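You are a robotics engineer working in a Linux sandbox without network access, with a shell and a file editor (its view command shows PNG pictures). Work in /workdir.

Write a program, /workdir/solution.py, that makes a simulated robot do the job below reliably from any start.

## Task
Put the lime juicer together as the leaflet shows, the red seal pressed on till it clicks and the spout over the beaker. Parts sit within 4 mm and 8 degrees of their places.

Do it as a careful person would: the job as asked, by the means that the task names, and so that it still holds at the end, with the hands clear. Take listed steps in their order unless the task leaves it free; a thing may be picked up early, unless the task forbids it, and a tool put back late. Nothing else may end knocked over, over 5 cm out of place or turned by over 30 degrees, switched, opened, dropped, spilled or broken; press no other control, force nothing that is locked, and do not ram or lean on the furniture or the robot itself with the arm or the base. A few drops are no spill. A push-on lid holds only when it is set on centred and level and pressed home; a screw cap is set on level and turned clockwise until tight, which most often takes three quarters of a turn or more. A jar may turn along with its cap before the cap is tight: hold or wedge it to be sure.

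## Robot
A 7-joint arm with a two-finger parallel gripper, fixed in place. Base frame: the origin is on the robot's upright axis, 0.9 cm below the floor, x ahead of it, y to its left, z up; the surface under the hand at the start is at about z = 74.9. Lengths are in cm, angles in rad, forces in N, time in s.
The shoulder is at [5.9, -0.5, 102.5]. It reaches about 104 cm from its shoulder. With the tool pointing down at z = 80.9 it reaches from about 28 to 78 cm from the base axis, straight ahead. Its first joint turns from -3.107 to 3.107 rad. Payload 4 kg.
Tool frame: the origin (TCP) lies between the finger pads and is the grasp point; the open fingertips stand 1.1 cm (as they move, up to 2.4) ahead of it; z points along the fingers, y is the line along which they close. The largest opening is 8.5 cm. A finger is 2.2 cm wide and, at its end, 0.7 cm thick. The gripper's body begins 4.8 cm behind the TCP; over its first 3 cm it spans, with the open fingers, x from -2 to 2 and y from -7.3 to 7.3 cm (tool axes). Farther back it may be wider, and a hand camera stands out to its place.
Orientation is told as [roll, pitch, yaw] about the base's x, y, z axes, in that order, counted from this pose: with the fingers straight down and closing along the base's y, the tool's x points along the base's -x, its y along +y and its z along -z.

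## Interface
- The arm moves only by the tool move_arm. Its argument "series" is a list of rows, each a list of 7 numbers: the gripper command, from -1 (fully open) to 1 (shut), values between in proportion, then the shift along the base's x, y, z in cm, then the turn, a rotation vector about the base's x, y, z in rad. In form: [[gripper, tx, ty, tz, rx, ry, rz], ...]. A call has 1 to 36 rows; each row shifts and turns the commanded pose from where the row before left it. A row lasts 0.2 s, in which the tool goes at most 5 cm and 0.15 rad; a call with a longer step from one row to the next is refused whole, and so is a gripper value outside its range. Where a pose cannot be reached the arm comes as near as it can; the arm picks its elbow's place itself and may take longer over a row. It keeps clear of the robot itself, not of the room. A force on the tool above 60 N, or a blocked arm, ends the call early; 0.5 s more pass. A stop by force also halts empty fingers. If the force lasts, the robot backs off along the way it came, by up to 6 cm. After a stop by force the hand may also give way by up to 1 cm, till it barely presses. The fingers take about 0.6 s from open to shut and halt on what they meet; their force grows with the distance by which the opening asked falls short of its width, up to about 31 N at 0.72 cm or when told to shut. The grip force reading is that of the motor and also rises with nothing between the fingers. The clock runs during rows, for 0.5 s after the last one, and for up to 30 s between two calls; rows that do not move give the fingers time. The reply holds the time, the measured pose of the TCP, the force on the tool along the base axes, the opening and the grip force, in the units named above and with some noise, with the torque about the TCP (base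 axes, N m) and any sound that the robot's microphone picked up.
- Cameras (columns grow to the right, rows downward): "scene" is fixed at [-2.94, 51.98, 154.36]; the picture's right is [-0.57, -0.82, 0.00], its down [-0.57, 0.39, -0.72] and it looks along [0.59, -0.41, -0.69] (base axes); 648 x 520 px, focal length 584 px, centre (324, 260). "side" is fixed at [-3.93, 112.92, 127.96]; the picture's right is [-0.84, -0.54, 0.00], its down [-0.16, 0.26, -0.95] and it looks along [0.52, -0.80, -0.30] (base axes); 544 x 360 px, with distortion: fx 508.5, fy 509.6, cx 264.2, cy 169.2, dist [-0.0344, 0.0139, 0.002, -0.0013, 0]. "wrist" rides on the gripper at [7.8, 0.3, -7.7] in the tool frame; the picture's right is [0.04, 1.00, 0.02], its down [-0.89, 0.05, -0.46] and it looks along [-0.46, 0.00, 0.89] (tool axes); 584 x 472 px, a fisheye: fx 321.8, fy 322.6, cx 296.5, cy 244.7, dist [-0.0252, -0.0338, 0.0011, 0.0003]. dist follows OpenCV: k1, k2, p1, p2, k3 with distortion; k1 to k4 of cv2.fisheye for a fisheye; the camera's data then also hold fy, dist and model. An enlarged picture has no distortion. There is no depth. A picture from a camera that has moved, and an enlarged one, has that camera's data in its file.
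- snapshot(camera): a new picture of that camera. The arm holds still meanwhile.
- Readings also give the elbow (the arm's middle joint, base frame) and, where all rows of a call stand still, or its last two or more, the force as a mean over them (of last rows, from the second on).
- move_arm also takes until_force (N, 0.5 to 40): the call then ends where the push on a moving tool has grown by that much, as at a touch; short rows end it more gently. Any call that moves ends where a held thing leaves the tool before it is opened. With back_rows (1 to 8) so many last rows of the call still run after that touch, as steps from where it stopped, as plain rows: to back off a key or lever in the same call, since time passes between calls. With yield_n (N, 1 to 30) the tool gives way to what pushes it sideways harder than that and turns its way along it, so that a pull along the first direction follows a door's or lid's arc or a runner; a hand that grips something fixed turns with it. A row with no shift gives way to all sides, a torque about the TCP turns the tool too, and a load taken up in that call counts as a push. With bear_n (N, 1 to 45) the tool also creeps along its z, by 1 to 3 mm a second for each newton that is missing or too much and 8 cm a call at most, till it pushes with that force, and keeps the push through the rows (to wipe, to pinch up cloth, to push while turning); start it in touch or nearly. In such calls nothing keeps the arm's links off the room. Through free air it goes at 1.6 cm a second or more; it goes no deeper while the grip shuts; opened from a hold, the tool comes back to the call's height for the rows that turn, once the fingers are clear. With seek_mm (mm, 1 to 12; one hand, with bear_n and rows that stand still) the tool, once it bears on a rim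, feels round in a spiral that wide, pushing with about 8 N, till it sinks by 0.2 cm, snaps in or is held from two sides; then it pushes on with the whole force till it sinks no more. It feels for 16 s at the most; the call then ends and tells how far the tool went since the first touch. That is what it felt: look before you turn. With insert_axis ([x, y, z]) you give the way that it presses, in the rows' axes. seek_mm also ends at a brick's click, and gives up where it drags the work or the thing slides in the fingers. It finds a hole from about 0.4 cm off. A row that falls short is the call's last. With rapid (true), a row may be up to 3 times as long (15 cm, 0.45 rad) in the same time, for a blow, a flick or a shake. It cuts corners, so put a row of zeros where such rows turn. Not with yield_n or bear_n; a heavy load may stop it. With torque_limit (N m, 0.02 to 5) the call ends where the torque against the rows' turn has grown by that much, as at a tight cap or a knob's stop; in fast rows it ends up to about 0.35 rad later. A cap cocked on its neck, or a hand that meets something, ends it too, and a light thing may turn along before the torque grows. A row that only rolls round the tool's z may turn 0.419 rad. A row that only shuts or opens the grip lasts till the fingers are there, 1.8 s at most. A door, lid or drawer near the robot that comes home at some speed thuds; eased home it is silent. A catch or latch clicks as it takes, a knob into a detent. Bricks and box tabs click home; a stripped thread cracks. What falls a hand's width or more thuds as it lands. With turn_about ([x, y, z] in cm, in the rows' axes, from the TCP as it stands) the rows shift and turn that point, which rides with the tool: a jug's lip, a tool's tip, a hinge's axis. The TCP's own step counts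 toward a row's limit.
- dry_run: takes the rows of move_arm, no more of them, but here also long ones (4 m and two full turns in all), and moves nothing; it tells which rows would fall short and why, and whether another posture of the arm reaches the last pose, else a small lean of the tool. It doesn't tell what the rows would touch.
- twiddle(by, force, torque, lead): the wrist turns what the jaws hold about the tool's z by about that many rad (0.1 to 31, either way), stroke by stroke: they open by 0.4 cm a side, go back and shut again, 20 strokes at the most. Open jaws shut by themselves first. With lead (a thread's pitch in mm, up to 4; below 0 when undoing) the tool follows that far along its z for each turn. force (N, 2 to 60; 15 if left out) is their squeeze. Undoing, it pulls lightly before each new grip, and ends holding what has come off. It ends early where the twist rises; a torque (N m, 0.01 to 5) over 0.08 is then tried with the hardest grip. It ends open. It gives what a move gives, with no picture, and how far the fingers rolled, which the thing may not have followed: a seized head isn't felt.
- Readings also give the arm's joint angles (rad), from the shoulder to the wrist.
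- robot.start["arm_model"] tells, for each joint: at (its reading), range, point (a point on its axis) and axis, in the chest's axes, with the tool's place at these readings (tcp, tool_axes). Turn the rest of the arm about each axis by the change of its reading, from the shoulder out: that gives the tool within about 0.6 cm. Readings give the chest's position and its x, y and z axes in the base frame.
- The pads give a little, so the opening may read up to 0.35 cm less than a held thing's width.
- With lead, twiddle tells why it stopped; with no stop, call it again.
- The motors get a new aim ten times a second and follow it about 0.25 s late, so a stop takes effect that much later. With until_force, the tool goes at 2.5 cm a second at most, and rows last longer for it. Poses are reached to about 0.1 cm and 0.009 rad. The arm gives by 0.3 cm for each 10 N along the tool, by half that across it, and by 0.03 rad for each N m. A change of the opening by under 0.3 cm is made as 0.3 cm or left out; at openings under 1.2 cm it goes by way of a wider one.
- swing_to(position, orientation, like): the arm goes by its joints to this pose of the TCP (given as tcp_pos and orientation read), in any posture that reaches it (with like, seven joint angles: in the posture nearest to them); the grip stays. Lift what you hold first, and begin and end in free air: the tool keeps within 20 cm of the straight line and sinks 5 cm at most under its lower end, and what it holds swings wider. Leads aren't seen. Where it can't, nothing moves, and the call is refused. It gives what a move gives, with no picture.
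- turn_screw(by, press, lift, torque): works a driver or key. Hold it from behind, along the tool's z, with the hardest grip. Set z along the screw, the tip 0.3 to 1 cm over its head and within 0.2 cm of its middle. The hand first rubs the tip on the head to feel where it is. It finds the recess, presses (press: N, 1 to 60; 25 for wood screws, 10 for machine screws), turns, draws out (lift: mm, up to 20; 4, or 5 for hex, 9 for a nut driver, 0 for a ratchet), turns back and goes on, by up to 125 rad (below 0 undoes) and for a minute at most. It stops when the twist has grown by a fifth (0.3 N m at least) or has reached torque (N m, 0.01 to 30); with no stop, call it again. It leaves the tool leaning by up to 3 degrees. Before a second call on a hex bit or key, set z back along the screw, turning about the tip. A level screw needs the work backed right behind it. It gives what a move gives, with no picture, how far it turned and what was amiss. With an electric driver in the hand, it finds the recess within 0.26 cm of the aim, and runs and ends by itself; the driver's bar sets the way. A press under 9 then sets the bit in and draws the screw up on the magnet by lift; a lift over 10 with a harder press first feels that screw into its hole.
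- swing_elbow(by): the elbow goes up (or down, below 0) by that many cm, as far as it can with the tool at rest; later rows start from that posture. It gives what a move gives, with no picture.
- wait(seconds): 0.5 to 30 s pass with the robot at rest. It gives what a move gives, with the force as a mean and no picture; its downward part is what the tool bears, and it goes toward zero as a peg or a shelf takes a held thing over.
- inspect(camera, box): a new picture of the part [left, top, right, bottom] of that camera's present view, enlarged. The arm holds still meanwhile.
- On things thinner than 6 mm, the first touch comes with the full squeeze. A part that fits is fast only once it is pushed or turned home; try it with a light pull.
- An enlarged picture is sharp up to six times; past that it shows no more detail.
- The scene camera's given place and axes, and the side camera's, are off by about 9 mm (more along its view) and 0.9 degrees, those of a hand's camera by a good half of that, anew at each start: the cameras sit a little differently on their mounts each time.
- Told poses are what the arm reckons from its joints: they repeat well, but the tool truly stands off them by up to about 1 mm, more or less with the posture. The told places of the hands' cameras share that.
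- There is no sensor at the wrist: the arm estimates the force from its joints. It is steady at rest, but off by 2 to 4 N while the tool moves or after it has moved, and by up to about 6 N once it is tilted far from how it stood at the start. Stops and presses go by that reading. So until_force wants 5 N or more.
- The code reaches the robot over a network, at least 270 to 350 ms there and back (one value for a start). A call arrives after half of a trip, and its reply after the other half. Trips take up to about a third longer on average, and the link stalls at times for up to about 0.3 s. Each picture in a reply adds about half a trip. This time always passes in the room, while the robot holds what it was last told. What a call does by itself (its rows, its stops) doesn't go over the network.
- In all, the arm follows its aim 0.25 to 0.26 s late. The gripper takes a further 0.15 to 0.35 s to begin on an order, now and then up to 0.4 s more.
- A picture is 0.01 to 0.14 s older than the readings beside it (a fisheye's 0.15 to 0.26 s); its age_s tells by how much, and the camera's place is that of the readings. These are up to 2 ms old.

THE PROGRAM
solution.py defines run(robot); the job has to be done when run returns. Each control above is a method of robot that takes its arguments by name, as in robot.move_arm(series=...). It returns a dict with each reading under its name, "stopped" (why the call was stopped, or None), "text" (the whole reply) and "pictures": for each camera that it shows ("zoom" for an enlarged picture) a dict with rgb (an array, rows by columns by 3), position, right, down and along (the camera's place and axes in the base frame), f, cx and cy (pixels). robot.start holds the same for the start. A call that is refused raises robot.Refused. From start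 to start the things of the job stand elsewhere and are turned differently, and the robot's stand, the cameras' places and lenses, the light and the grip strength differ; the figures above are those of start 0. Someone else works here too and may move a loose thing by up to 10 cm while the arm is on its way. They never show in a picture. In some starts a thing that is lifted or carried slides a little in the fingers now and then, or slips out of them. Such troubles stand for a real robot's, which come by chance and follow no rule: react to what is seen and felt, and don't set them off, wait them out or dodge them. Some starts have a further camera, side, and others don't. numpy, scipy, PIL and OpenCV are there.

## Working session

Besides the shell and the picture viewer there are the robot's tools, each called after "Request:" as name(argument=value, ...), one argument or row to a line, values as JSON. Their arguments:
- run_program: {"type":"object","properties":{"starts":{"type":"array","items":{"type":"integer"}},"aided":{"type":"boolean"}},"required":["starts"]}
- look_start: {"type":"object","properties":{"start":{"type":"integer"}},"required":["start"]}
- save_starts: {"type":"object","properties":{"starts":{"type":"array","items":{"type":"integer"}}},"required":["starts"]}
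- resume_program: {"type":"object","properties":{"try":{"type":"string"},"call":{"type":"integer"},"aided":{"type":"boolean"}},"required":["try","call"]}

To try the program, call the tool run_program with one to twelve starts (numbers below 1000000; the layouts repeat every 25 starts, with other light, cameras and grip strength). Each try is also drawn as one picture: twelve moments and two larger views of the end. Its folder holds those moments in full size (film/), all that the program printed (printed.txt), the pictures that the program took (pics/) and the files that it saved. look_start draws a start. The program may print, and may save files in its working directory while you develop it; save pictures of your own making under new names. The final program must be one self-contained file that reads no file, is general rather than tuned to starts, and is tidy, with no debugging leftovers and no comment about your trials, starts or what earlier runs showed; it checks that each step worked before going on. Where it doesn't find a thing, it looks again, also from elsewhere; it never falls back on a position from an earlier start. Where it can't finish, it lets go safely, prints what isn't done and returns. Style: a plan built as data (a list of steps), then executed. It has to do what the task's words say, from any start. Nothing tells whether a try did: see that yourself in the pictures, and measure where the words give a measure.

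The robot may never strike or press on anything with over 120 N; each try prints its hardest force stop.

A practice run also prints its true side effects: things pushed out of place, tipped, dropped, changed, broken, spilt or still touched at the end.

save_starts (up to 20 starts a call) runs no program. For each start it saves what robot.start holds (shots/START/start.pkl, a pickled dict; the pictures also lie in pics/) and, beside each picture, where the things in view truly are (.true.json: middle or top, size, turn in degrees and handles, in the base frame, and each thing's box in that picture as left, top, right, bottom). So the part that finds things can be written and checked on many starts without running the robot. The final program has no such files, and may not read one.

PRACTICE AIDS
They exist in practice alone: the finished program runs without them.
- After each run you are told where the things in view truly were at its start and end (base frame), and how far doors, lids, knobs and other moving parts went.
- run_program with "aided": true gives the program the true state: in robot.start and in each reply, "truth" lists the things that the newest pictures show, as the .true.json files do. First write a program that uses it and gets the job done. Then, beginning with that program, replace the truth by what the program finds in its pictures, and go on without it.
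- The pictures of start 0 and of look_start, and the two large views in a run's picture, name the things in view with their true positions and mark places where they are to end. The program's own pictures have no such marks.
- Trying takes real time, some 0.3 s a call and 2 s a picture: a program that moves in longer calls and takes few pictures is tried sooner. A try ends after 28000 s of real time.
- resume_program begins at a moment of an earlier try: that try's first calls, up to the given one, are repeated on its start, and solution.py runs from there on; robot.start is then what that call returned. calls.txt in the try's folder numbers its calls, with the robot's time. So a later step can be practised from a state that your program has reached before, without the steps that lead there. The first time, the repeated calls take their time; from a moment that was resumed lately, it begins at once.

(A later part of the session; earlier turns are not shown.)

```bash
cd /workdir && cat dev/src/p6_job.py
```

```text
# ---------------------------------------------------------------- looking

OVERVIEWS = [(0.75, 44, 0.4), (0.35, 57, 0.55), (0, 40, 0.3), (-0.35, 57, 0.55), (-0.8, 50, 0.45)]  # bearing, distance, lean
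BASE_VIEWS = [(36, 0, 0.3), (30, -1, 0.55), (17, -2, 0.1), (17, 0, -0.05), (19, 1, 0.55), (30, 2, 0)]  # distance, heading, lean
LEAST_SURENESS = 0.42
WIDE_MATCH = 0.52  # in wide pictures, more edges fit by chance
OUTER_PARTS = ("beaker", "bowl", "guard", "lid")


class Eyes:
    """Keeps the room's bodies up to date."""

    def __init__(self, room):
        self.room, self.arm = room, room.arm
        self.calibrated = False
        self.misses = 0  # searches in a row that did not find what was wanted
        self.first_views = {}
        self.wood = None  # the table's colour

    def fit(self, name, views, spread):
        group = self.room.group(name)
        body, *riders = (self.room.bodies[member] for member in group)
        return Fit(body, views, spread, self.room.others(*group), riders)

    def look_at(self, body, distance, heading=None, lean=0.25, target=None, margin=0.0):
        self.room.travel(self.room.viewpoint(body, body.middle if target is None else target, distance, heading, lean))
        return self.arm.look(body.points + margin * unit(body.points - body.middle))

    def overview(self, aside):
        """Wide pictures of the whole table."""
        arm, views = self.arm, []
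        order = 1 if arm.pose[1, 3] > 0 else -1
        for bearing, distance, lean in OVERVIEWS[::order]:
            self.room.travel(arm.from_polar([bearing + aside, distance, 114, 0, lean, 0]))
            arm.raise_elbow()
            views.append(arm.look())
        return views[::order]

    def calibrate(self):
        """Measures the camera's mount, the table's height and the juicer's size on the base."""
        room, views = self.room, []
        for distance, heading, lean in BASE_VIEWS:
            base = room.bodies["base"]
            views.append(self.look_at(base, distance, heading, lean, base.to_world(11 * UP)))
            if self.fit("base", views[-1:], doubt(0.6, 0.6, 0, 0.05, 0.02)).match < 0.45:
                raise Trouble("the base is not where it was")
            self.arm.raise_elbow()
        for spread in (doubt(0.5, 0.6, 0, 0.05, 0.03, 1.0), doubt(0.1, 0.1, 0, 0.01, 0.005, 0.2)):
            fit = self.fit("base", views, spread)
            if fit.worst < 0.4:
                raise Trouble("the pictures of the base do not agree")
            self.arm.mount += fit.mount_change
            room.bodies["base"] = fit.body
        room.table, room.scale = fit.body.position[2], fit.body.scale
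        self.calibrated = True

    def find_base(self, survey):
        """Finds the base, with all that has been put on it so far."""
        room = self.room
        riders = [room.bodies[name].moved(inverse(room.bodies["base"].pose)) for name in room.stack[1:]]
        spread = doubt(0.4, yaw=0.15) if self.calibrated else doubt(1.0, 0.7, 0, 0.15, 0.03, 0.5)
        sureness, base = survey.find("base", [], spread, riders)
        if sureness < LEAST_SURENESS:
            raise Trouble("the base is not found")
        if self.calibrated:
            room.update(base)
            self.locate("base", [self.look_at(base, 30)], doubt(0.3, yaw=0.05))
        else:
            room.bodies = {"base": base, "leaflet": survey.find_leaflet()}
            self.calibrate()
            room.bodies["leaflet"] = survey.find_leaflet()

    def examine(self, step, spot):
        """Looks at a spot from two sides; tells how sure it is that the part is there, and how it lies."""
        room = self.room
        part = Body(step.part, pose(spot), room.scale)
        part = part.moved(pose(-UP * part.height / 2))
        views = [self.look_at(part, 24, heading, 0.1, margin=3.0) for heading in (-1.0, 1.0)]
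        fit = fit_any_way(part, (0, 0.35, *step.tilts), views, room.others())
        part = fit.body
        if (fit.match < LEAST_SURENESS or fit.worst < LEAST_MATCH or not room.supports(part)
                or not any(has_its_colour(part, view, self.wood) for view in views)):
            return 0.0, None
        if ON_HEAD in step.tilts:  # its two ends look much alike: see one of them from the front
            heading = wrap(np.arctan2(*part.pose[1::-1, 2]) - self.arm.bearing(spot), np.pi)
            views.append(self.look_at(part, 24, heading, 0.45 - 0.65 * np.sin(tilt_of(part.pose))))
            ends = [Fit(way, views, doubt(0.1, 0.1, 0.03, 0.05), room.others()) for way in (part, part.flipped())]
            part = max(ends, key=lambda fit: fit.evidence).body
        if room.stands(part):
            part = part.at(pose((*part.position[:2], room.table), UP * yaw_of(part.pose)))
        return fit.match, part

    def search(self, step, survey=None):
        """Looks for the part where it is thought to be, then where the survey shows its colour.

        It is taken to be where it shows best. One that rests on the table ends the search.
        """
        last = [self.room.bodies.pop(step.part).middle] if step.part in self.room.bodies else []
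        hints = survey.spots(step.part, self.room.others()) if survey else []
        spots = last + [spot for spot in hints if not last or np.linalg.norm(spot - last[0]) > 2]
        finds = [(0.0, None)]
        for spot in spots:
            with suppress(NoWay):
                finds.append(self.examine(step, spot))
            sureness, part = finds[-1]
            if sureness > 0.65 or (sureness > 0.5 and part.points[:, 2].min() < self.room.table + 0.3):
                break
        sureness, part = max(finds, key=lambda find: find[0])
        if part:
            self.room.bodies[step.part] = part

    def is_in_place(self, name, views):
        fit = self.fit(name, views, doubt(0.1, 0.05, yaw=0.01))
        return fit.seen < 100 or fit.match > WIDE_MATCH

    def survey(self, suspect=None):
        """Looks at the whole table and finds everything anew.

        The suspect step's part gets a close look, and so does any that is missing or has been knocked off the juicer.
        """
        room, in_hand = self.room, self.arm.held and self.arm.held.name
        aside = (0, 0.17, -0.17)[self.misses % 3]
        views = self.overview(aside)
        survey = Survey(views, self.first_views.setdefault(aside, views), room)
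        self.wood = survey.wood
        self.misses += 1
        loose = [step for step in sorted(PLAN, key=lambda step: (step == suspect, list(MARKS).index(step.part)))
                 if step.part not in (*room.stack, in_hand) and not room.is_on_stack(step.part)]
        last_seen = {step.part: room.bodies.pop(step.part, None) for step in loose}
        if not self.calibrated or not self.is_in_place("base", views):
            self.find_base(survey)
        for step in loose:
            sureness, body = survey.find(step.part, room.others(), doubt(0.3, yaw=0.15))
            if sureness > LEAST_SURENESS:
                room.bodies[step.part] = body
            elif in_hand and last_seen[step.part]:  # it may be behind what the hand holds
                room.bodies[step.part] = last_seen[step.part]
        if not len(room.outline):
            room.outline = cv2.convexHull(np.float32(np.concatenate([body.points[:, :2] for body in room.others()])))
        if in_hand:
            return
        for step in loose[::-1]:
            if step == suspect or step.part not in room.bodies:
                self.search(step, survey)
        for step in PLAN:
            if step.part in OUTER_PARTS and step.part in room.stack and not self.is_in_place(step.part, views):
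                room.stack.remove(step.part)
                self.search(step, survey)
        if all(step.part in room.bodies for step in PLAN):
            self.misses = 0

    def locate(self, name, views, spread):
        """Measures a thing anew. A loose part that is not there any more is forgotten."""
        if not self.room.stands(self.room.bodies[name]):
            spread = np.maximum(spread, doubt(0.15, 0.15, 0.03, 0.03))
        fit = self.fit(name, views, spread)
        if fit.worst < LEAST_MATCH:
            if name not in self.room.stack:
                del self.room.bodies[name]
            raise Trouble(f"the {name} is not where it was")
        self.room.update(fit.body)
        return fit.body

    def find_turn(self, name, view):
        """Tries a located part every way round, since one flat, rib or wall looks much like the next."""
        part, others = self.room.bodies[name], self.room.others(name)
        fits = [Fit(part.at(part.pose @ spin(turn)), [view], doubt(0.08, yaw=0.06), others)
                for turn in np.arange(0, part.shape.repeat + 0.01, 0.13)]
        self.room.update(max(fits, key=lambda fit: fit.evidence).body)
        return self.room.bodies[name]

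    def measure_held(self, grip):
        """Measures how the held part sits between the pads, along which it may slide and pivot."""
        arm = self.arm
        view = arm.look(arm.load_at(arm.pose).points)
        pinch = apply(view.tool, UP * (fingertip(arm.opening) - (grip.high - grip.low) / 2))
        squashed = replace(view.held, scale=view.held.scale * (1 - grip.soft / grip.width / 7))
        for slack in (1, 3):
            fit = Fit(squashed, [view], slack * doubt((0.2, 0.04), 0.25, (0.012, 0.06), 0.04), self.room.others(),
                      pivot=pose(pinch, UP * hand_angles(view.tool)[0]))
            if fit.match > LEAST_MATCH + 0.15 * (slack == 1):
                arm.held = fit.body.moved(inverse(view.tool))
                arm.held.scale = view.held.scale
                return
        raise Trouble(f"the {arm.held.name} has shifted in the fingers")


# ---------------------------------------------------------------- the job

ATTEMPTS = 8
NUDGES = [(0, 0), (0, 0), (0.13, 0), (-0.07, 0.11), (-0.07, -0.11)]  # tried in turn when a part does not go in
PRESS = Grip(1.5, 1.0, 1.1)  # the fingertips on the seal, one on each side of the shaft
HARDEST_PRESS = 50.0
AWKWARD = 4.5  # a grasp that costs more is worth a detour


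class Job:
    def __init__(self, robot):
        self.arm = Arm(robot)
        self.room = Room(self.arm)
        self.eyes = Eyes(self.room)
        self.grip = None  # by which the hand holds a part
        self.troubles = (Trouble, robot.Refused)

    @property
    def steps_left(self):
        return [step for step in PLAN if step.part not in self.room.stack]

    def seat(self, step):
        """The pose in which the part belongs."""
        base = self.room.bodies["base"]
        return pose(base.to_world(np.array(step.seat)), UP * yaw_of(base.pose))

    def is_seated(self, step):
        if step.part not in self.room.bodies:
            return False
        part, seat = self.room.bodies[step.part], self.seat(step)
        twist = wrap(yaw_of(part.pose) - yaw_of(seat), step.period) if step.period else 0.0
        return np.linalg.norm(part.position - seat[:3, 3]) < 0.32 and tilt_of(part.pose) < 0.06 and abs(twist) < 0.13

    def tool_for(self, goal):
        return goal @ inverse(self.arm.held.pose)

    def pick(self, part, grasp, view):
        arm, room, hold = self.arm, self.room, grasp.hold
        part.pose = part.pose @ spin(grasp.pick.turn)
        above = part.top + 1.0 - apply(part.pose @ hold, hand_points(grasp.pick.opening)[0])[:, 2].min()
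        room.travel(raised(part.pose @ hold, above + 3))
        part = self.eyes.locate(part.name, [view, arm.look(part.points)], doubt(0.1, 0.05, yaw=0.03))
        arm.set_opening(grasp.pick.opening)
        arm.ease(raised(part.pose @ hold, above))
        arm.ease(raised(part.pose @ hold, 0.3))
        part = self.eyes.locate(part.name, [arm.look(part.points)], doubt(0.05, yaw=0.005))
        arm.align(part.pose @ hold)
        self.take(part, grasp.grip)

    def pick_by_edge(self, part, stroke):
        arm = self.arm
        self.room.travel(raised(stroke[0], LOW_PARTS + HEADROOM))
        arm.set_opening(EDGE_OPENING)
        self.eyes.locate(part.name, [arm.look(part.points)], doubt(0.1))
        for tool in stroke:
            arm.ease(tool)
        side = -np.sign(arm.pose[2, 1])  # of the lower finger, toward which the knob points
        self.take(part.at(arm.pose @ pose((0, -side * EDGE.width / 2, fingertip(EDGE.width) + EDGE.low),
                                          (-side * np.pi / 2, 0, 0))), EDGE)

    def take(self, part, grip):
        """Shuts the fingers on the part and lifts it a little."""
        arm = self.arm
        arm.set_opening(grip.soft and grip.width * part.scale - grip.soft)
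        if abs(arm.opening - grip.width * part.scale) > 0.45 or arm.opening < 0.15:
            raise Trouble(f"the fingers missed the {part.name}")
        del self.room.bodies[part.name]
        arm.held, self.grip = part.moved(inverse(arm.pose)), grip
        arm.least_opening, arm.clicks = max(arm.opening - 0.6, 0.1), 0
        arm.ease(raised(arm.aim, 1.5))

    def lower(self, goal):
        """Lowers the held part gently, giving way where it rubs; tells how far above the goal it came to a stop."""
        arm = self.arm
        idle, left = arm.force, arm.load_at(arm.pose).position[2] - goal[2, 3]
        for _ in range(5):
            arm.line(raised(arm.aim, -left - 0.15), 0.15, rest=1, until_force=6)
            before, left = left, arm.load_at(arm.pose).position[2] - goal[2, 3]
            if left < 0.25 or left > before - 0.25:
                break
            arm.line(pose(0.025 * (arm.force - idle) * [1, 1, 0]) @ arm.aim)
        return left

    def release(self, opening):
        arm = self.arm
        part = arm.load_at(arm.pose)
        self.room.bodies[part.name], arm.held = part, None
        arm.set_opening(opening)
        if self.grip.on_head:  # a finger is in the part's hole, and the part leans on it
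            arm.line(arm.aim @ pose(-9 * UP), 0.4)
        arm.line(raised(arm.aim, max(part.top + 5.5 - arm.pose[2, 3], 3)), 1.5, rest=1)

    def juicer_in_sight(self, tool):
        """The share of the juicer that the camera sees past the held part."""
        return self.arm.view_from(tool).shows(self.room.stack_points).mean()

    def sight(self, step, turn):
        """Measures the held part and, unless that hides it, the juicer; gives the pose to aim the part at.

        That lies halfway between the base's axis and the axis of what the part sits on.
        """
        self.eyes.measure_held(self.grip)
        if self.juicer_in_sight(self.arm.pose) > 0.12:
            self.eyes.locate("base", [self.arm.look(self.room.stack_points)], doubt(0.1, 0.03, yaw=0.005))
        off_centre = self.room.bodies[step.onto].position - self.room.bodies["base"].position
        return pose(off_centre * [0.5, 0.5, 0]) @ self.seat(step) @ spin(turn)

    def insert(self, step, place):
        arm, room, turn = self.arm, self.room, place.turn
        hover = self.seat(step) @ spin(turn)
        hover[2, 3] = room.skyline + 3
        if step.hover:
            hover[:3, 3] = room.bodies["base"].to_world(np.array(step.hover))
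        elif self.juicer_in_sight(self.tool_for(hover)) < 0.15:
            hover[:2, 3] -= 5 * unit(self.tool_for(hover)[:2, 0])
        room.travel(self.tool_for(hover))
        if not step.hover:
            arm.raise_elbow()
        goal = self.sight(step, turn)
        corner = raised(goal, (hover - goal)[2, 3])
        if step.hover and room.clearance(arm.held.at(corner).points) == 0:  # down first, then in under the spout
            corner = raised(hover, (goal - hover)[2, 3] + step.depth + 1.0)
        arm.ease(self.tool_for(corner))
        arm.ease(self.tool_for(raised(goal, step.depth + 1.0)))
        for number, nudge in enumerate(NUDGES):
            goal = pose((*nudge, 0)) @ self.sight(step, turn)
            arm.align(self.tool_for(raised(goal, step.depth + 0.5)))
            if self.lower(goal) < 0.4:
                return self.release(place.opening)
            arm.line(self.tool_for(raised(goal, step.depth + 1.0)), 0.5, rest=1)
            if step.part == "cone":  # its socket lies under every second rib
                turn += step.period * (-1) ** number
                arm.align(self.tool_for(raised(self.seat(step) @ spin(turn), step.depth + 1.0)))
        raise Trouble(f"the {step.part} does not go in")

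    def put_down(self, step):
        """Leaves the held part on a bare spot of the table."""
        arm = self.arm
        tool, opening = best_rest(self.room, step, self.grip)
        self.room.travel(raised(tool, LOW_PARTS + HEADROOM))
        if not arm.line(raised(tool, 0.8), 0.5, until_force=8):
            arm.line(raised(tool, -0.15), 0.15, rest=1, until_force=6)
        self.release(opening)
        arm.set_opening(FULL_OPENING)

    def push_free(self, step):
        """Slides a part that lies too close to something for the fingers into the open."""
        arm = self.arm
        part = self.room.bodies[step.part]
        start, end = best_push(self.room, step, part)
        above = part.top - self.room.table + 2
        self.room.travel(raised(start, above + 3))
        arm.set_opening(0.0)
        self.eyes.locate(part.name, [arm.look(part.points)], doubt(0.1))
        arm.ease(start)
        arm.line(end, 0.4, rest=1, until_force=6)
        self.room.update(part.moved(pose(0.8 * (arm.pose - start)[:3, 3])))
        arm.line(between(arm.aim, start, 0.15), 0.5)
        arm.line(raised(arm.aim, above + 3), 1.5, rest=1)
        arm.set_opening(FULL_OPENING)

    def rearrange(self, step, part, view):
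        """Brings a part that lies or is hard to get at nearer to standing in the open."""
        stroke = rests_on_knob(part) and edge_stroke(self.room, part)
        grasp = not rests_on_knob(part) and best_grasp(self.room, step, part)
        if stroke:
            self.pick_by_edge(part, stroke)
        elif grasp:
            self.pick(part, grasp, view)
        if self.arm.held:
            self.put_down(step)
        else:
            self.push_free(step)
        if not grasp or tilt_of(part.pose) > 0.1:
            self.eyes.search(step)

    def fetch(self, step):
        """Takes the part with a grasp in which it can be set on its seat, and gives that grasp."""
        arm, room, eyes = self.arm, self.room, self.eyes
        for moves in range(5):
            if step.part not in room.bodies:
                raise Trouble(f"the {step.part} is not found")
            view = eyes.look_at(room.bodies[step.part], 22)
            arm.raise_elbow()
            eyes.locate(step.part, [view], doubt(0.4, yaw=0.2))
            part = eyes.find_turn(step.part, view)
            grasp = best_grasp(room, step, part, self.seat(step))
            if grasp and (grasp.cost < AWKWARD or moves):
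                self.pick(part, grasp, view)
                return grasp
            self.rearrange(step, part, view)
        raise Trouble(f"the hand cannot get at the {step.part}")

    def press(self, step):
        """Presses the seal down, harder and harder, until it clicks. The hand gives way to forces from the side."""
        arm, part = self.arm, self.room.bodies[step.part].at(self.seat(step))
        grasp = best_grasp(self.room, replace(step, grips=(PRESS,), period=np.pi / 3), part)
        if grasp is None:
            raise Trouble(f"the hand cannot get at the {step.part}")
        tool = part.pose @ spin(grasp.pick.turn) @ grasp.hold
        self.room.travel(raised(tool, step.depth + 1.0))
        arm.set_opening(PRESS.width * part.scale)
        arm.align(raised(tool, step.depth))
        arm.ease(raised(tool, 0.6))
        idle = arm.force
        arm.line(raised(tool, -0.1), 0.15, rest=1, until_force=6)
        for _ in range(24):
            if arm.clicks or arm.force[2] > HARDEST_PRESS:
                break
            arm.follow([pose(0.025 * (arm.force - idle) * [1, 1, 0] - 0.27 * UP) @ arm.aim], rest=2)
        for _ in range(12):
            if arm.force[2] < 7:
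                break
            arm.follow([pose(0.025 * (arm.force - idle) * [1, 1, 0] + 0.6 * UP) @ arm.aim], rest=1)
        arm.line(raised(tool, step.depth + 2), 1.0, rest=1)
        if not arm.clicks:
            raise Trouble(f"the {step.part} does not click")

    def check_seat(self, step):
        arm, room, eyes = self.arm, self.room, self.eyes
        part = room.bodies[step.part]
        arm.set_opening(FULL_OPENING)
        views = [arm.look(part.points), eyes.look_at(part, 20, lean=0.6)]
        eyes.locate("base", [arm.look(room.stack_points)], doubt(0.1, 0.03, yaw=0.01))
        eyes.locate(part.name, views, doubt(0.15, 0.3, 0.05, 0.1))
        if not self.is_seated(step):
            raise Trouble(f"the {step.part} does not sit right")

    def carry_out(self, step):
        if self.is_seated(step):
            self.check_seat(step)
        else:
            grasp = self.fetch(step)
            self.insert(step, grasp.place)
        if step.clicks and not self.arm.clicks:
            self.press(step)
        self.check_seat(step)
        self.room.stack.append(step.part)

    def back_off(self):
        """Frees the hand from whatever it does not carry and lifts it clear of everything."""
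        arm = self.arm
        if not arm.held:
            arm.set_opening(min(arm.opening + 0.8, FULL_OPENING))
        arm.line(arm.drawn_in(raised(arm.aim, max(self.room.skyline + 10 - arm.pose[2, 3], 0))), 1.5, rest=1)
        if not arm.held:
            arm.set_opening(FULL_OPENING)

    def recover(self, step):
        """Gets back to an empty hand and a table on which everything is known."""
        self.back_off()
        self.eyes.survey(suspect=step if self.eyes.calibrated else None)
        if self.arm.held:
            self.put_down(step)

    def complete(self, step):
        """Tries a step until it has worked or an earlier one has come undone; tells whether the job can go on."""
        for attempt in range(ATTEMPTS):
            try:
                if attempt:
                    self.recover(step)
                elif not self.eyes.calibrated:
                    self.eyes.survey()
                if step == self.steps_left[0]:
                    self.carry_out(step)
                return True
            except self.troubles as trouble:
                print(f"{step.part}: {str(trouble).partition(';')[0]}")
        return False

    def give_up(self, step):
        """Sets down what the hand holds, if need be on whatever is right under it, and takes the hand away."""
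        arm = self.arm
        with suppress(*self.troubles):
            if arm.held:
                self.back_off()
                self.put_down(step)
        with suppress(*self.troubles):
            if arm.held:
                arm.line(raised(arm.aim, self.room.table - arm.pose[2, 3]), 0.3, until_force=6)
                self.release(min(arm.opening + 1, FULL_OPENING))
        with suppress(*self.troubles):
            self.back_off()

    def review(self):
        """A last look, from well clear of the juicer; tells whether all parts are still in place."""
        try:
            self.eyes.survey()
        except self.troubles as trouble:
            print(f"The last look failed: {trouble}")
        return not self.steps_left


def run(robot):
    job = Job(robot)
    for _ in range(2 * len(PLAN)):
        step = job.steps_left[0]
        if not job.complete(step):
            job.give_up(step)
            break
        if not job.steps_left and job.review():
            print("The juicer is put together.")
            return
    print("Not done:", ", ".join(step.part for step in job.steps_left))
```

```bash
cd /workdir && cat dev/src/p4_arm.py dev/src/p5_plan.py
```

```text
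# ---------------------------------------------------------------- the arm


class Trouble(Exception):
    """Something did not go as planned; the step looks again and starts over."""


class NoWay(Trouble):
    """The hand cannot get somewhere; nothing has moved."""


class Arm:
    """Moves the tool and takes the hand camera's pictures."""

    def __init__(self, robot):
        self.robot, self.reading = robot, robot.start
        self.aim, self.command = self.pose, -1.0
        self.clicks = 0
        model = robot.start["arm_model"]
        joints, chest = np.array(model["point"]), np.array(robot.start["chest position"])
        self.shoulder = chest + [*joints[0, :2], joints[1, 2]]
        self.upper, self.lower, self.hand = np.linalg.norm(
            np.diff([joints[1], joints[3], joints[5], model["tcp"]], axis=0), axis=1)
        self.shortest, self.longest = 27.0, self.upper + self.lower - 1.1
        self.mount = np.zeros(6)
        self.lens = inverse(self.pose) @ View(robot.start["pictures"]["wrist"], self.mount).told
        self.held = None  # the body in the fingers, with its pose in the tool frame
        self.least_opening = 0.0  # fingers that close farther have lost it

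    @property
    def pose(self):
        matrix = pose(self.reading["tcp_pos"])
        matrix[:3, :3] = Rotation.from_euler("xyz", self.reading["orientation"]).as_matrix() @ np.diag([-1, 1, -1])
        return matrix

    @property
    def opening(self):
        return self.reading["grip_width"]

    @property
    def force(self):
        return np.array(self.reading["contact_force"])

    def wrist(self, poses):
        """The wrist's centre as seen from the shoulder."""
        return poses[..., :3, 3] - self.hand * poses[..., :3, 2] - self.shoulder

    def bearing(self, point):
        return np.arctan2(point[1] - self.shoulder[1], point[0] - self.shoulder[0])

    def posture(self, poses):
        """Joint angles that reach each pose with the elbow up."""
        poses = np.reshape(poses, (-1, 4, 4))
        wrist = self.wrist(poses)
        span = np.linalg.norm(wrist, axis=1)
        swing = np.arctan2(wrist[:, 1], wrist[:, 0])
        bend = np.arccos(np.clip((span ** 2 - self.upper ** 2 - self.lower ** 2) / (2 * self.upper * self.lower), -1, 1))
        lift = np.arccos(wrist[:, 2] / span) - np.arctan2(np.sin(bend), self.upper / self.lower + np.cos(bend))
        forearm = Rotation.from_euler("ZY", np.c_[swing, lift + bend]).as_matrix()
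        rest = forearm.transpose(0, 2, 1) @ poses[:, :3, :3]
        return np.c_[swing, lift, 0 * lift, bend, -np.arctan2(rest[:, 1, 2], rest[:, 0, 2]),
                     np.arccos(np.clip(rest[:, 2, 2], -1, 1)), np.arctan2(rest[:, 2, 1], rest[:, 2, 0])]

    def strain(self, poses):
        """0 for poses that are easy to reach, 1 for each joint at its limit, infinite beyond."""
        joints = self.posture(poses)
        span = np.linalg.norm(self.wrist(np.reshape(poses, (-1, 4, 4))), axis=1)
        ranges = [(span, self.longest - 4, self.longest), (span, self.shortest + 3, self.shortest),
                  (abs(joints[:, 4]), 1.0, 1.5), (joints[:, 5], 1.65, 1.92), (joints[:, 5], 0.45, 0.2),
                  (abs(joints[:, 6]), 1.6, 2.8)]
        shares = np.array([np.maximum((value - easy) / (limit - easy), 0) for value, easy, limit in ranges])
        return np.where(shares.max(0) > 1.02, np.inf, (shares ** 2).sum(0))

    def bulk(self):
        """Points on the hand and on what it holds, in the tool frame."""
        points = box_points(finger_boxes(self.opening) + HOUSING, 2.5)
        return np.r_[points, self.held.points[::3]] if self.held else points

    def elbow(self, tool):
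        """Where the elbow is when it is up."""
        swing, lift = self.posture(tool)[0, :2]
        return self.shoulder + self.upper * (np.sin(lift) * toward(swing) + np.cos(lift) * UP)

    def forearm(self, tool):
        """Points on the underside of the forearm."""
        line = np.linspace(self.elbow(tool), self.shoulder + self.wrist(tool), 12)
        return (line[:, None] + np.r_[circle(4.0, -3.0, np.arange(6.0)), [-5 * UP]]).reshape(-1, 3)

    def drawn_in(self, matrix):
        """The pose, shifted level toward or from the shoulder as far as the arm's length demands."""
        wrist = self.wrist(matrix)
        limits = np.sqrt(np.maximum(np.array([self.shortest, self.longest]) ** 2 - wrist[2] ** 2, 0))
        distance = np.hypot(*wrist[:2])
        return pose(wrist * [1, 1, 0] * (np.clip(distance, *limits) / distance - 1)) @ matrix

    def to_polar(self, matrix):
        """Bearing, distance and height of a pose, then its heading from that bearing, its lean and its roll."""
        bearing, (heading, lean, roll) = self.bearing(matrix[:3, 3]), hand_angles(matrix)
        distance = np.hypot(*(matrix[:2, 3] - self.shoulder[:2]))
        return np.array([bearing, distance, matrix[2, 3], wrap(heading - bearing), lean, roll])

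    def from_polar(self, polar):
        bearing, distance, height, heading, lean, roll = polar
        place = self.shoulder[:2] + distance * toward(bearing)[:2]
        return hand_pose([*place, height], bearing + heading, lean, roll)

    def _note(self, reading):
        """Takes a reply. The joints stick a little, so a small miss corrects the aim only in part."""
        self.reading = reading
        if reading["stopped"] or self.error(self.aim) > 0.5:
            self.aim = self.pose
        self.aim = between(self.aim, self.pose, max(0.25, 1 - 0.15 / (self.error(self.aim) + 1e-6)))
        heard = reading["text"].partition("heard:")[2].partition("\n")[0]
        self.clicks += "snap" in heard or "click" in heard
        if self.held and ("left the" in str(reading["stopped"]) or self.opening < self.least_opening):
            name, self.held = self.held.name, None
            raise Trouble(f"the {name} has slipped out of the fingers")

    def follow(self, poses, rest=0, **options):
        """Goes through the poses, one a row, then rests for some rows. Tells why it stopped early, if it did."""
        poses = poses + [poses[-1] if poses else self.aim] * rest
        for first in range(0, len(poses), 36):
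            trail = [self.aim, *poses[first:first + 36]]
            rows = [[self.command, *(b - a)[:3, 3], *turn_between(a, b)] for a, b in zip(trail, trail[1:])]
            self.aim = trail[-1]
            self._note(self.robot.move_arm(series=np.array(rows).tolist(), **options))
            if self.reading["stopped"] or "out of reach" in self.reading["text"]:
                return self.reading["stopped"] or "out of reach"
        return None

    def line(self, goal, stride=3.0, rest=0, **options):
        length, turn = np.linalg.norm([(goal - self.aim)[:3, 3], turn_between(self.aim, goal)], axis=1)
        count = int(max(length / stride, turn / 0.12)) + 1
        return self.follow([between(self.aim, goal, (k + 1) / count) for k in range(count)], rest, **options)

    def error(self, goal):
        """How far the tool is from a pose; a turn counts as it would 8 cm from the TCP."""
        return np.hypot(np.linalg.norm((goal - self.pose)[:3, 3]), 8 * np.linalg.norm(turn_between(self.pose, goal)))

    def align(self, goal):
        """Goes straight to a pose nearby and corrects what is left over."""
        for _ in range(3):
            stopped = self.line(goal, 2.0, rest=1)
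            if stopped:
                raise Trouble(stopped)
            if self.error(goal) < 0.1:
                break

    def ease(self, goal):
        """Goes straight to a pose and expects to touch nothing on the way."""
        stopped = self.line(goal, 1.0, until_force=9)
        if stopped:
            raise Trouble(stopped)

    def set_opening(self, opening):
        command = float(np.clip(1 - 2 * opening / FULL_OPENING, -1, 1))
        if command == self.command and abs(self.opening - opening) < 0.1:
            return
        self.command = command
        self.follow([], rest=6)
        for _ in range(3):
            before = self.opening
            if abs(before - opening) < 0.1:
                break
            self.follow([], rest=2)
            if abs(self.opening - before) < 0.03:
                break

    def raise_elbow(self):
        """The elbow drifts sideways over many moves; this brings it back up. It wants room round the hand."""
        posture = self.posture(self.pose)[0]
        if abs(wrap(posture - self.reading["joint angles"])).max() < 0.45:
            return
        try:
            self._note(self.robot.swing_to(position=self.reading["tcp_pos"], orientation=self.reading["orientation"],
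                                           like=posture.tolist()))
        except self.robot.Refused:
            self._note(self.robot.swing_elbow(by=10))

    def lift_elbow(self):
        """Lifts an elbow that has sunk far, with the hand at rest."""
        sag = self.elbow(self.pose)[2] - self.reading["elbow"][2]
        if sag > 10:
            with suppress(self.robot.Refused):
                self._note(self.robot.swing_elbow(by=float(sag - 2)))

    def load_at(self, tool):
        """The held body as it stands with the tool at a pose."""
        return self.held and self.held.at(tool @ self.held.pose)

    def view_from(self, tool, picture=None):
        """The hand camera with the tool at a pose; without a picture it serves to plan with."""
        view = View(picture or self.robot.start["pictures"]["wrist"], self.mount)
        if picture is None:
            view.told = tool @ self.lens
        view.tool = view.told @ inverse(self.lens)
        view.opening, view.held = self.opening, self.load_at(view.tool)
        return view

    def look(self, points=None):
        """A new picture, enlarged round the points if there are any."""
        box = None if points is None else self.view_from(self.pose).box_round(points)
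        if box is None:
            return self.view_from(self.pose, self.robot.snapshot(camera="wrist")["pictures"]["wrist"])
        return self.view_from(self.pose, self.robot.inspect(camera="wrist", box=box)["pictures"]["zoom"])


# ---------------------------------------------------------------- moving among the things

HEADROOM = 2.8
LOW_PARTS = 4.7  # only the base and the beaker stand much taller


@cache
def hand_points(opening):
    """Points on the hand, and how much more room each wants than a fingertip does."""
    fingers = finger_boxes(opening)
    clouds = [box_points(fingers[:4], 0.5), box_points(fingers[4:], 1.0), box_points(HOUSING, 1.5)]
    return np.concatenate(clouds), np.repeat([0, 0.15, 0.6], [len(cloud) for cloud in clouds])


class Room:
    """What is known of the table, and ways across it that keep clear of everything."""

    def __init__(self, arm):
        self.arm = arm
        self.bodies = {}
        self.outline = np.zeros((0, 2), np.float32)  # of the part of the table on which things have stood
        self.stack = ["base"]  # and what sits on it
        self.table, self.scale = 74.0, 0.97  # first guesses, until the base is measured

    @property
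    def skyline(self):
        """The top of the tallest thing that may be moved."""
        return max([body.top for body in self.others("leaflet")], default=self.table + SHAPES["base"].height)

    @property
    def stack_points(self):
        return np.concatenate([self.bodies[name].points for name in self.stack])

    def group(self, name):
        """A thing's name, followed by the names of all that moves with it."""
        return self.stack if name == "base" else [name]

    def update(self, body):
        """Takes over a new measurement."""
        change = body.pose @ inverse(self.bodies[body.name].pose)
        for name in self.group(body.name):
            self.bodies[name] = self.bodies[name].moved(change)

    def stands(self, body):
        """Whether the body stands upright on the bare table."""
        return abs(body.position[2] - self.table) < 0.2 and tilt_of(body.pose) < 0.25 / body.shape.radius

    def supports(self, body):
        """Whether the body could rest where it is: on the table or on another body."""
        height = body.points[:, 2].min() - self.table
        return height > -0.4 and (height < LOW_PARTS or self.clearance(body.points) < 0.6)

    def is_on_stack(self, name):
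        body = self.bodies.get(name)
        return body is not None and body.position[2] > self.table + 0.6 and self.bodies["base"].gap(
            body.middle[None] * [1, 1, 0] + UP * self.table)[0] == 0

    def inland(self, point):
        """How far a point lies within the table's known outline."""
        return cv2.pointPolygonTest(self.outline, tuple(point[:2]), True)

    def others(self, *names):
        return [body for name, body in self.bodies.items() if name not in names]

    def clearance(self, points, wants=0.0, bodies=None):
        """The least distance of the points from the bodies, less what each point wants."""
        low, high = points.min(0)[:2], points.max(0)[:2]
        least = FAR
        for body in self.bodies.values() if bodies is None else bodies:
            extent = np.hypot(*body.shape.high[:2]) * body.scale + FAR
            if np.linalg.norm(np.clip(body.middle[:2], low, high) - body.middle[:2]) < extent:
                least = min(least, (body.gap(points) - wants).min())
        return least

    def _route(self, goal, height, distance):
        """The legs of a way up, across at that height and within that distance, and down."""
        arm = self.arm
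        start, end = arm.to_polar(arm.aim), arm.to_polar(goal)
        tops = [np.r_[polar[:2], max(polar[2], height), polar[3:]] for polar in (start, end)]
        inner = [np.r_[polar[0], min(polar[1], distance), polar[2:]] for polar in tops]
        stations = [start, tops[0], *inner, tops[1], end]
        stride = 3.5 if arm.held else 4.5
        legs = []
        for a, b in zip(stations, stations[1:]):
            change = b - a
            length = np.linalg.norm(change[:3] * [max(a[1], b[1]), 1, 1.2])
            turn = np.hypot(change[0] + change[3], change[4]) + abs(change[5])
            count = int(np.ceil(max(length / stride, turn / 0.135) - 1e-6))
            legs.append([arm.drawn_in(arm.from_polar(a + change * (k + 1) / count)) for k in range(count)])
        return legs

    def _best_route(self, goal):
        """The lowest way with room to spare. On a long way, an empty hand stays above everything."""
        arm, points = self.arm, self.arm.bulk()
        floor = self.table
        if np.hypot(*(arm.pose - goal)[:2, 3]) > 6:
            floor = self.table + LOW_PARTS if arm.held else self.skyline
        best, best_room = None, -np.inf
        lowest = (max if arm.held else min)(arm.pose[2, 3], goal[2, 3])
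        for height in np.arange(lowest, max(lowest, self.table + 38) + 1, 2.0):
            for distance in (99, 62, 50, 42):
                legs = self._route(goal, height, distance)
                across = legs[0][-1:] + legs[1] + legs[2] + legs[3]
< truncated lines 313-354 >
....others(body.name)
        best, best_cost = None, np.inf
        for k in np.argsort(costs):
            if costs[k] >= best_cost:
                break
            cloud = apply(poses[k], points)
            if cloud[:, 2].min() > self.table + 11 and self.clearance(cloud) >= margin:
                cost = costs[k] + 2.5 * (1 - arm.view_from(poses[k]).shows(marks, others).mean())
                if cost < best_cost:
                    best, best_cost = poses[k], cost
        if best is None:
            raise NoWay(f"no place from which to see the {body.name}")
        return best

    def free_places(self, part):
        """Points on the bare table, within easy reach, at which the part could be set down; the best first."""
        radius = np.linalg.norm(part.points - part.middle, axis=1).max()
        disc = np.concatenate([circle(share * radius, 0, np.arange(0, 6.2, 0.3)) for share in (0.3, 0.7, 1)])
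        ranked = []
        for place in AREA[::2, ::2].reshape(-1, 3) + UP * self.table:
            if self.inland(place) > 4:
                distance = np.hypot(*(place - self.arm.shoulder)[:2])
                cost = 0.08 * abs(distance - 52) + 0.01 * np.linalg.norm(place - part.position)
                ranked.append((cost - self.clearance(place + disc) - self.clearance(place + disc / 2), place))
        return [place for _, place in sorted(ranked, key=lambda pair: pair[0])]


# ---------------------------------------------------------------- the plan

ON_SIDE, OVERTURNED, ON_HEAD = np.pi / 2, 2.3, np.pi  # tilts


@dataclass(frozen=True)
class Grip:
    """Where the fingers pinch a part, in the measures of its shape."""

    width: float         # of what lies between the pads
    low: float           # height of the fingertips
    high: float          # top of what is pinched
    offset: float = 0.0  # from the part's axis, if its wall is pinched
    cost: float = 0.0
    heading: float = np.pi / 2  # of the hand, if the pads have to lie on flats or ribs
    past: float = np.inf  # how far the pads may reach past the axis of a part that lies on its side
    soft: float = 0.0    # rubber is squeezed by just this much, so that it stays round
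    on_head: bool = False  # a grip for turning the part over; its heights count from the part's head


@dataclass(frozen=True)
class Step:
    """One picture of the leaflet: a part and its seat, in the measures of the base."""

    part: str
    onto: str
    seat: tuple          # where the part's foot ends up
    depth: float         # how far above its seat the part first meets what guides it
    grips: tuple
    period: float = 0.0  # the turn after which it fits again; 0 if it fits any way round
    clicks: bool = False
    tilts: tuple = (0.75, 1.05)  # at which it may come to lie after a fall
    steady: float = 0.6          # the tilt from which it still falls back on its foot
    lying: float = ON_SIDE       # the tilt at which it lies still on its side
    hover: tuple = None  # where the part is carried to, if not to right above its seat


PLAN = [
    Step("beaker", "base", (10.2, 0, 1.0), 0.6, (Grip(5.6, 5.6, 8.5), Grip(5.6, 6.6, 8.5, cost=0.3)),
         tilts=(ON_SIDE, ON_HEAD), steady=0.25, hover=(13.7, 0, 8.5)),
    Step("seal", "base", (0, 0, 13.2), 3.4,
         (Grip(2.6, 0.15, 0.85, soft=0.27), Grip(2.6, -0.6, 0.85, cost=4.0, past=0.9, soft=0.27)),
         clicks=True, tilts=(0.9, ON_SIDE), steady=0.9),
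    Step("bowl", "base", (0, 0, 12.0), 2.2,
         (Grip(3.7, 0.75, 2.6), Grip(0.3, 2.2, 4.2, offset=5.85, cost=2.0),
          Grip(4.85, 3.25, 4.17, offset=3.45, on_head=True)),
         period=2 * np.pi, tilts=(0.75, 1.05, ON_SIDE, 2.7, ON_HEAD), steady=1.28, lying=ON_HEAD),
    Step("sieve", "bowl", (0, 0, 14.55), 1.7,
         (Grip(0.25, 2.15, 3.1, offset=5.45), Grip(3.85, 1.9, 3.1, offset=3.55, on_head=True)),
         tilts=(0.75, 1.05, 2.7, ON_HEAD), steady=1.4, lying=ON_HEAD),
    Step("coupling", "base", (0, 0, 14.1), 2.5,
         (Grip(2.0, 1.3, 3.0), Grip(2.3, 0.4, 3.0, cost=4.0, heading=0.0, past=0.75)),
         period=np.pi / 3, tilts=(ON_SIDE, ON_HEAD), steady=0.25),
    Step("cone", "coupling", (0, 0, 15.3), 2.0, (Grip(5.5, 0.15, 1.1, heading=np.pi / 12),),
         period=np.pi / 6, tilts=(0.9, ON_SIDE, 2.25), steady=0.8, lying=2.25),
    Step("guard", "sieve", (0, 0, 16.5), 1.1, (Grip(0.3, 2.8, 4.9, offset=5.85),)),
    Step("lid", "guard", (0, 0, 20.85), 0.65, (Grip(2.6, 1.8, 3.4),), tilts=(0.75, 1.05, 2.7, ON_HEAD)),
]


# ---------------------------------------------------------------- choosing a grasp

SPARES = (2.0, 1.2, 0.7)  # by how much the fingers may open wider than a part; the first is liked best
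EDGE = Grip(1.1, 3.7, 6.1, on_head=True)  # the pads on the lid's two faces; these heights count along its radius
EDGE_OPENING = 4.2


@dataclass
class Reach:
    """A way to have the hand on a part: which way round the part counts, and how wide the fingers open."""

    cost: float = np.inf
    turn: float = 0.0
    opening: float = FULL_OPENING


@dataclass
class Grasp:
    grip: Grip
    hold: np.ndarray  # the tool in the part's frame
    pick: Reach
    place: Reach
    cost: float


def hold_on(part, grip, heading, lean, side):
    """The tool in the part's frame, with the pinched place in the middle of the pads' overlap."""
    tool, scale = hand_pose((0, 0, 0), 0, lean), part.scale
    tip = fingertip(grip.width * scale)
    pad = apply(tool, box_points([((-PAD_HALF_WIDTH, 0, tip - 3.7), (PAD_HALF_WIDTH, 0, tip))], 0.1))
    lift = grip.low * scale - pad[:, 2].min()
    ahead = max(pad[pad[:, 2] + lift <= grip.high * scale, 0].mean(), pad[:, 0].max() - grip.past * scale)
    frame = inverse(part.pose) @ part.flipped().pose if grip.on_head else pose()
    return frame @ spin(heading) @ pose((-ahead, side * grip.offset * scale, lift)) @ tool


def best_reach(room, body, grip, hold, period, budget=np.inf, axis=None, extra_cost=0.0):
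    """The easiest way round the axis (the body's own, if none is given) to have the hand on it, coming from above."""
    arm, others = room.arm, room.others(body.name)
    turns = np.arange(0, 2 * np.pi - 0.01, period or np.pi / 12)
    pivot = body.pose if axis is None else axis
    poses = np.array([pivot @ spin(turn) @ inverse(pivot) @ body.pose for turn in turns])
    tools = poses @ hold
    _, _, _, twists, _, rolls = np.transpose([arm.to_polar(tool) for tool in tools])
    beside_stack = np.hypot(*(body.middle - room.bodies["base"].middle)[:2]) < body.shape.radius + 11
    rise = max(room.skyline + 3 - body.position[2], 7) if beside_stack else 7
    costs = np.maximum(arm.strain(tools), arm.strain(raised(tools, rise))) + 0.1 * twists ** 2 + extra_cost
    if axis is None:
        costs += np.where(abs(rolls) < 0.22, 20 * rolls ** 2, np.inf)
    backs = np.array([0, 1.5, 3, 5] if tilt_of(body.pose) > 0.15 else [0])[:, None, None]
    best = Reach(budget)
    for k in np.argsort(costs):
        if costs[k] >= best.cost:
            break
        turned = body.at(poses[k])
        way_out = backs * (-tools[k, :3, 2] if grip.on_head and axis is not None else UP)
        if room.clearance(arm.forearm(tools[k])) < 2 or (axis is not None and room.clearance(turned.points) < 0.6):
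            continue
        shut = apply(tools[k], hand_points(round(grip.width * body.scale + 0.3, 1))[0])
        if room.clearance(shut, bodies=others) < 0.15:
            continue
        for spare in SPARES:
            opening = round(min(grip.width * body.scale + spare, FULL_OPENING), 1)
            points, wants = hand_points(opening)
            cloud = apply(tools[k], points)
            if (cloud[:, 2] - wants).min() < room.table + 0.05:
                continue
            free = room.clearance(cloud, wants, others)
            cost = costs[k] + 0.3 / spare + 0.3 / np.clip(free, 0.01, 1.2)
            if cost < best.cost and free > 0.2:
                if (turned.gap(cloud + way_out) - wants).min() < 0.05:  # fingers that let go may brush the part
                    cost += np.inf if axis is None else 5 * spare
                best = min(best, Reach(cost, turns[k], opening), key=lambda reach: reach.cost)
            elif free > 1.2:
                break
    return best if best.cost < budget else Reach()


def best_grasp(room, step, part, goal=None):
    """The easiest grasp that lifts the part and, if there is a goal, also sets it down there; or None."""
    headings = np.arange(24) * np.pi / 12 if part.name in NOSES else np.zeros(1)
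    tilt = tilt_of(part.pose) if goal is None else 0.0
    grips, liked = [grip for grip in step.grips if not grip.on_head], 0.0
    leans = [lean for lean in np.arange(-42, 42) * 0.075 if -0.32 - tilt < lean < 0.77 + tilt]
    if tilt > OVERTURNED and step.grips[-1].on_head:
        grips, liked, leans = step.grips[-1:], 1.1, np.arange(0.5, 1.11, 0.075)
    options = [(grip.cost + 5 * (lean - liked) ** 2 + abs(lean - liked), grip, heading, lean, side)
               for grip in grips for heading in grip.heading + headings for lean in leans
               for side in ((1, -1) if grip.offset else (0,))]
    best = None
    for cost, grip, heading, lean, side in sorted(options, key=lambda option: option[0]):
        if part.name in NOSES:
            cost += 1.2 * max(abs(wrap(heading)) - 1.2, 0)  # the camera should see the spout
        budget = (best.cost if best else 200) - cost
        if budget < 0.4 or (goal is not None and grip.past < np.inf):
            continue
        hold = hold_on(part, grip, heading, lean, side)
        pick = best_reach(room, part, grip, hold, step.period, budget)
        if pick.cost < budget:
            place = Reach(0) if goal is None else best_reach(room, part.at(goal), grip, hold, step.period,
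                                                             budget - pick.cost)
            if place.cost < np.inf:
                best = Grasp(grip, hold, pick, place, cost + pick.cost + place.cost)
    return best


def best_rest(room, step, grip):
    """The tool's pose and opening with which to leave the held part on the bare table.

    The part is stood on its foot if the hand can lean that far. Otherwise it is laid on its side,
    with its head toward the robot, from where the next grasp can stand it up.
    """
    arm = room.arm
    hand = hand_points(round(arm.opening, 1))[0]
    options = []
    for lean in np.arange(-1.2, 1.2, 0.05):
        tool = hand_pose((0, 0, 0), 0, 0, lean) if grip is EDGE else hand_pose((0, 0, 0), 0, lean)
        tilt = tilt_of(arm.load_at(tool).pose)
        if tilt < step.steady:
            options.append((tilt, tool, False))
        elif abs(tilt - step.lying) < 0.1:
            options.append((2 + abs(lean), tool, True))
    places = room.free_places(arm.load_at(arm.pose))[:120:6]
    for _, tool, lying in sorted(options, key=lambda option: option[0]):
        part = arm.load_at(tool)
        landing = part.middle - grip.on_head * part.shape.radius * part.pose[:3, 2]
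        foot = [*landing[:2], min(part.points[:, 2].min(), apply(tool, hand)[:, 2].min() - 0.12)]
        for place in places:
            resting = part.moved(pose(place - foot))
            head = np.arctan2(*resting.pose[1::-1, 2]) + np.arange(24) * np.pi / 12 - arm.bearing(place)
            reach = best_reach(room, resting, grip, inverse(arm.held.pose), 0.0, axis=pose(place),
                               extra_cost=lying * 3 * (abs(wrap(head)) - 2.1) ** 2)
            if reach.cost < np.inf:
                return pose(place) @ spin(reach.turn) @ pose(-np.array(foot)) @ tool, reach.opening
    raise Trouble(f"no place to put the {step.part} down")


def pushing_stroke(room, part, angle, length):
    """The first and last pose of the shut hand as it slides the part that way; None if it has no room."""
    way, across = toward(angle), toward(angle + np.pi / 2)
    behind = part.middle + way * (((part.points - part.middle) @ way).min() - 2.4)
    points, wants = hand_points(0.0)
    for lean, aside, quarter in product((0, 0.25, -0.25, 0.5, 0.75), (0, 0.4, -0.4), (0, 2, 1, 3)):
        tip = behind + aside * part.shape.radius * across - 0.2 * (part.top - room.table) * UP
        tool = hand_pose(tip + 0.8 * abs(lean) * UP, angle + quarter * np.pi / 2, lean) @ pose(-UP * fingertip(0))
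        tools = np.array([pose(way * gone) @ tool for gone in np.linspace(0, length + 1.3, 8)])
        if room.arm.strain(tools).max() < 1.5 and part.gap(apply(tool, points)).min() > 0.1 and all(
                room.clearance(apply(own, points), wants, room.others(part.name)) > 0.25 for own in tools):
            return tools[0], tools[-1]
    return None


def best_push(room, step, part):
    """A stroke that slides a hemmed-in part to where it can be grasped, if possible so that it does not roll."""
    others = room.others(part.name)
    core = part.to_world(np.r_[part.shape.points, part.shape.points * [1, 1, 0] + UP * part.shape.height / 2])
    core += 0.3 * unit(part.middle - core)
    lengthwise = np.arctan2(*part.pose[1::-1, 2])
    for turn in sorted(np.arange(24) * np.pi / 12, key=lambda turn: abs(np.sin(turn))):
        for length in np.arange(1.5, 13, 1.5):
            shift = length * toward(lengthwise + turn)
            stroke = pushing_stroke(room, part, lengthwise + turn, length)
            if (stroke is None or room.clearance(core + shift, bodies=others) == 0
                    or room.inland(part.middle + shift) < min(room.inland(part.middle), 4)):
                break
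            moved = part.moved(pose(shift * (1 - 1 / length)))
            if edge_stroke(room, moved) if rests_on_knob(part) else best_grasp(room, step, moved):
                return stroke
    raise Trouble(f"the hand cannot get at the {part.name}")


def rests_on_knob(part):
    return part.name == "lid" and tilt_of(part.pose) > OVERTURNED


def edge_stroke(room, part):
    """Three poses in which the hand slips a finger under a lid that rests on its knob and lifts its edge; or None."""
    radius, others = part.shape.radius * part.scale, room.others(part.name)
    lower_tip = np.array([0, EDGE_OPENING / 2, fingertip(EDGE_OPENING)])
    points, wants = hand_points(EDGE_OPENING)
    foot = np.array([*part.middle[:2], room.table])
    best, best_cost = None, np.inf
    for way, side in product(np.arange(24) * np.pi / 12, (1, -1)):
        tools = [hand_pose(foot + radius * (ahead * toward(way) + up * UP), way - side * np.pi / 2, 0, side * 0.9)
                 @ pose(-lower_tip * [1, side, 1]) for ahead, up in ((-1.5, 0.15), (-0.62, 0.15), (-0.36, 0.67))]
        free = min(room.clearance(apply(tool, points), wants, others) for tool in tools)
        cost = room.arm.strain(tools).max() - 0.2 * free
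        if (cost < best_cost and free > 0.5 and room.clearance(room.arm.forearm(tools[0])) > 2
                and part.gap(apply(between(*tools[:2], 0.7), points)).min() > 0):
            best, best_cost = tools, cost
    return best
```

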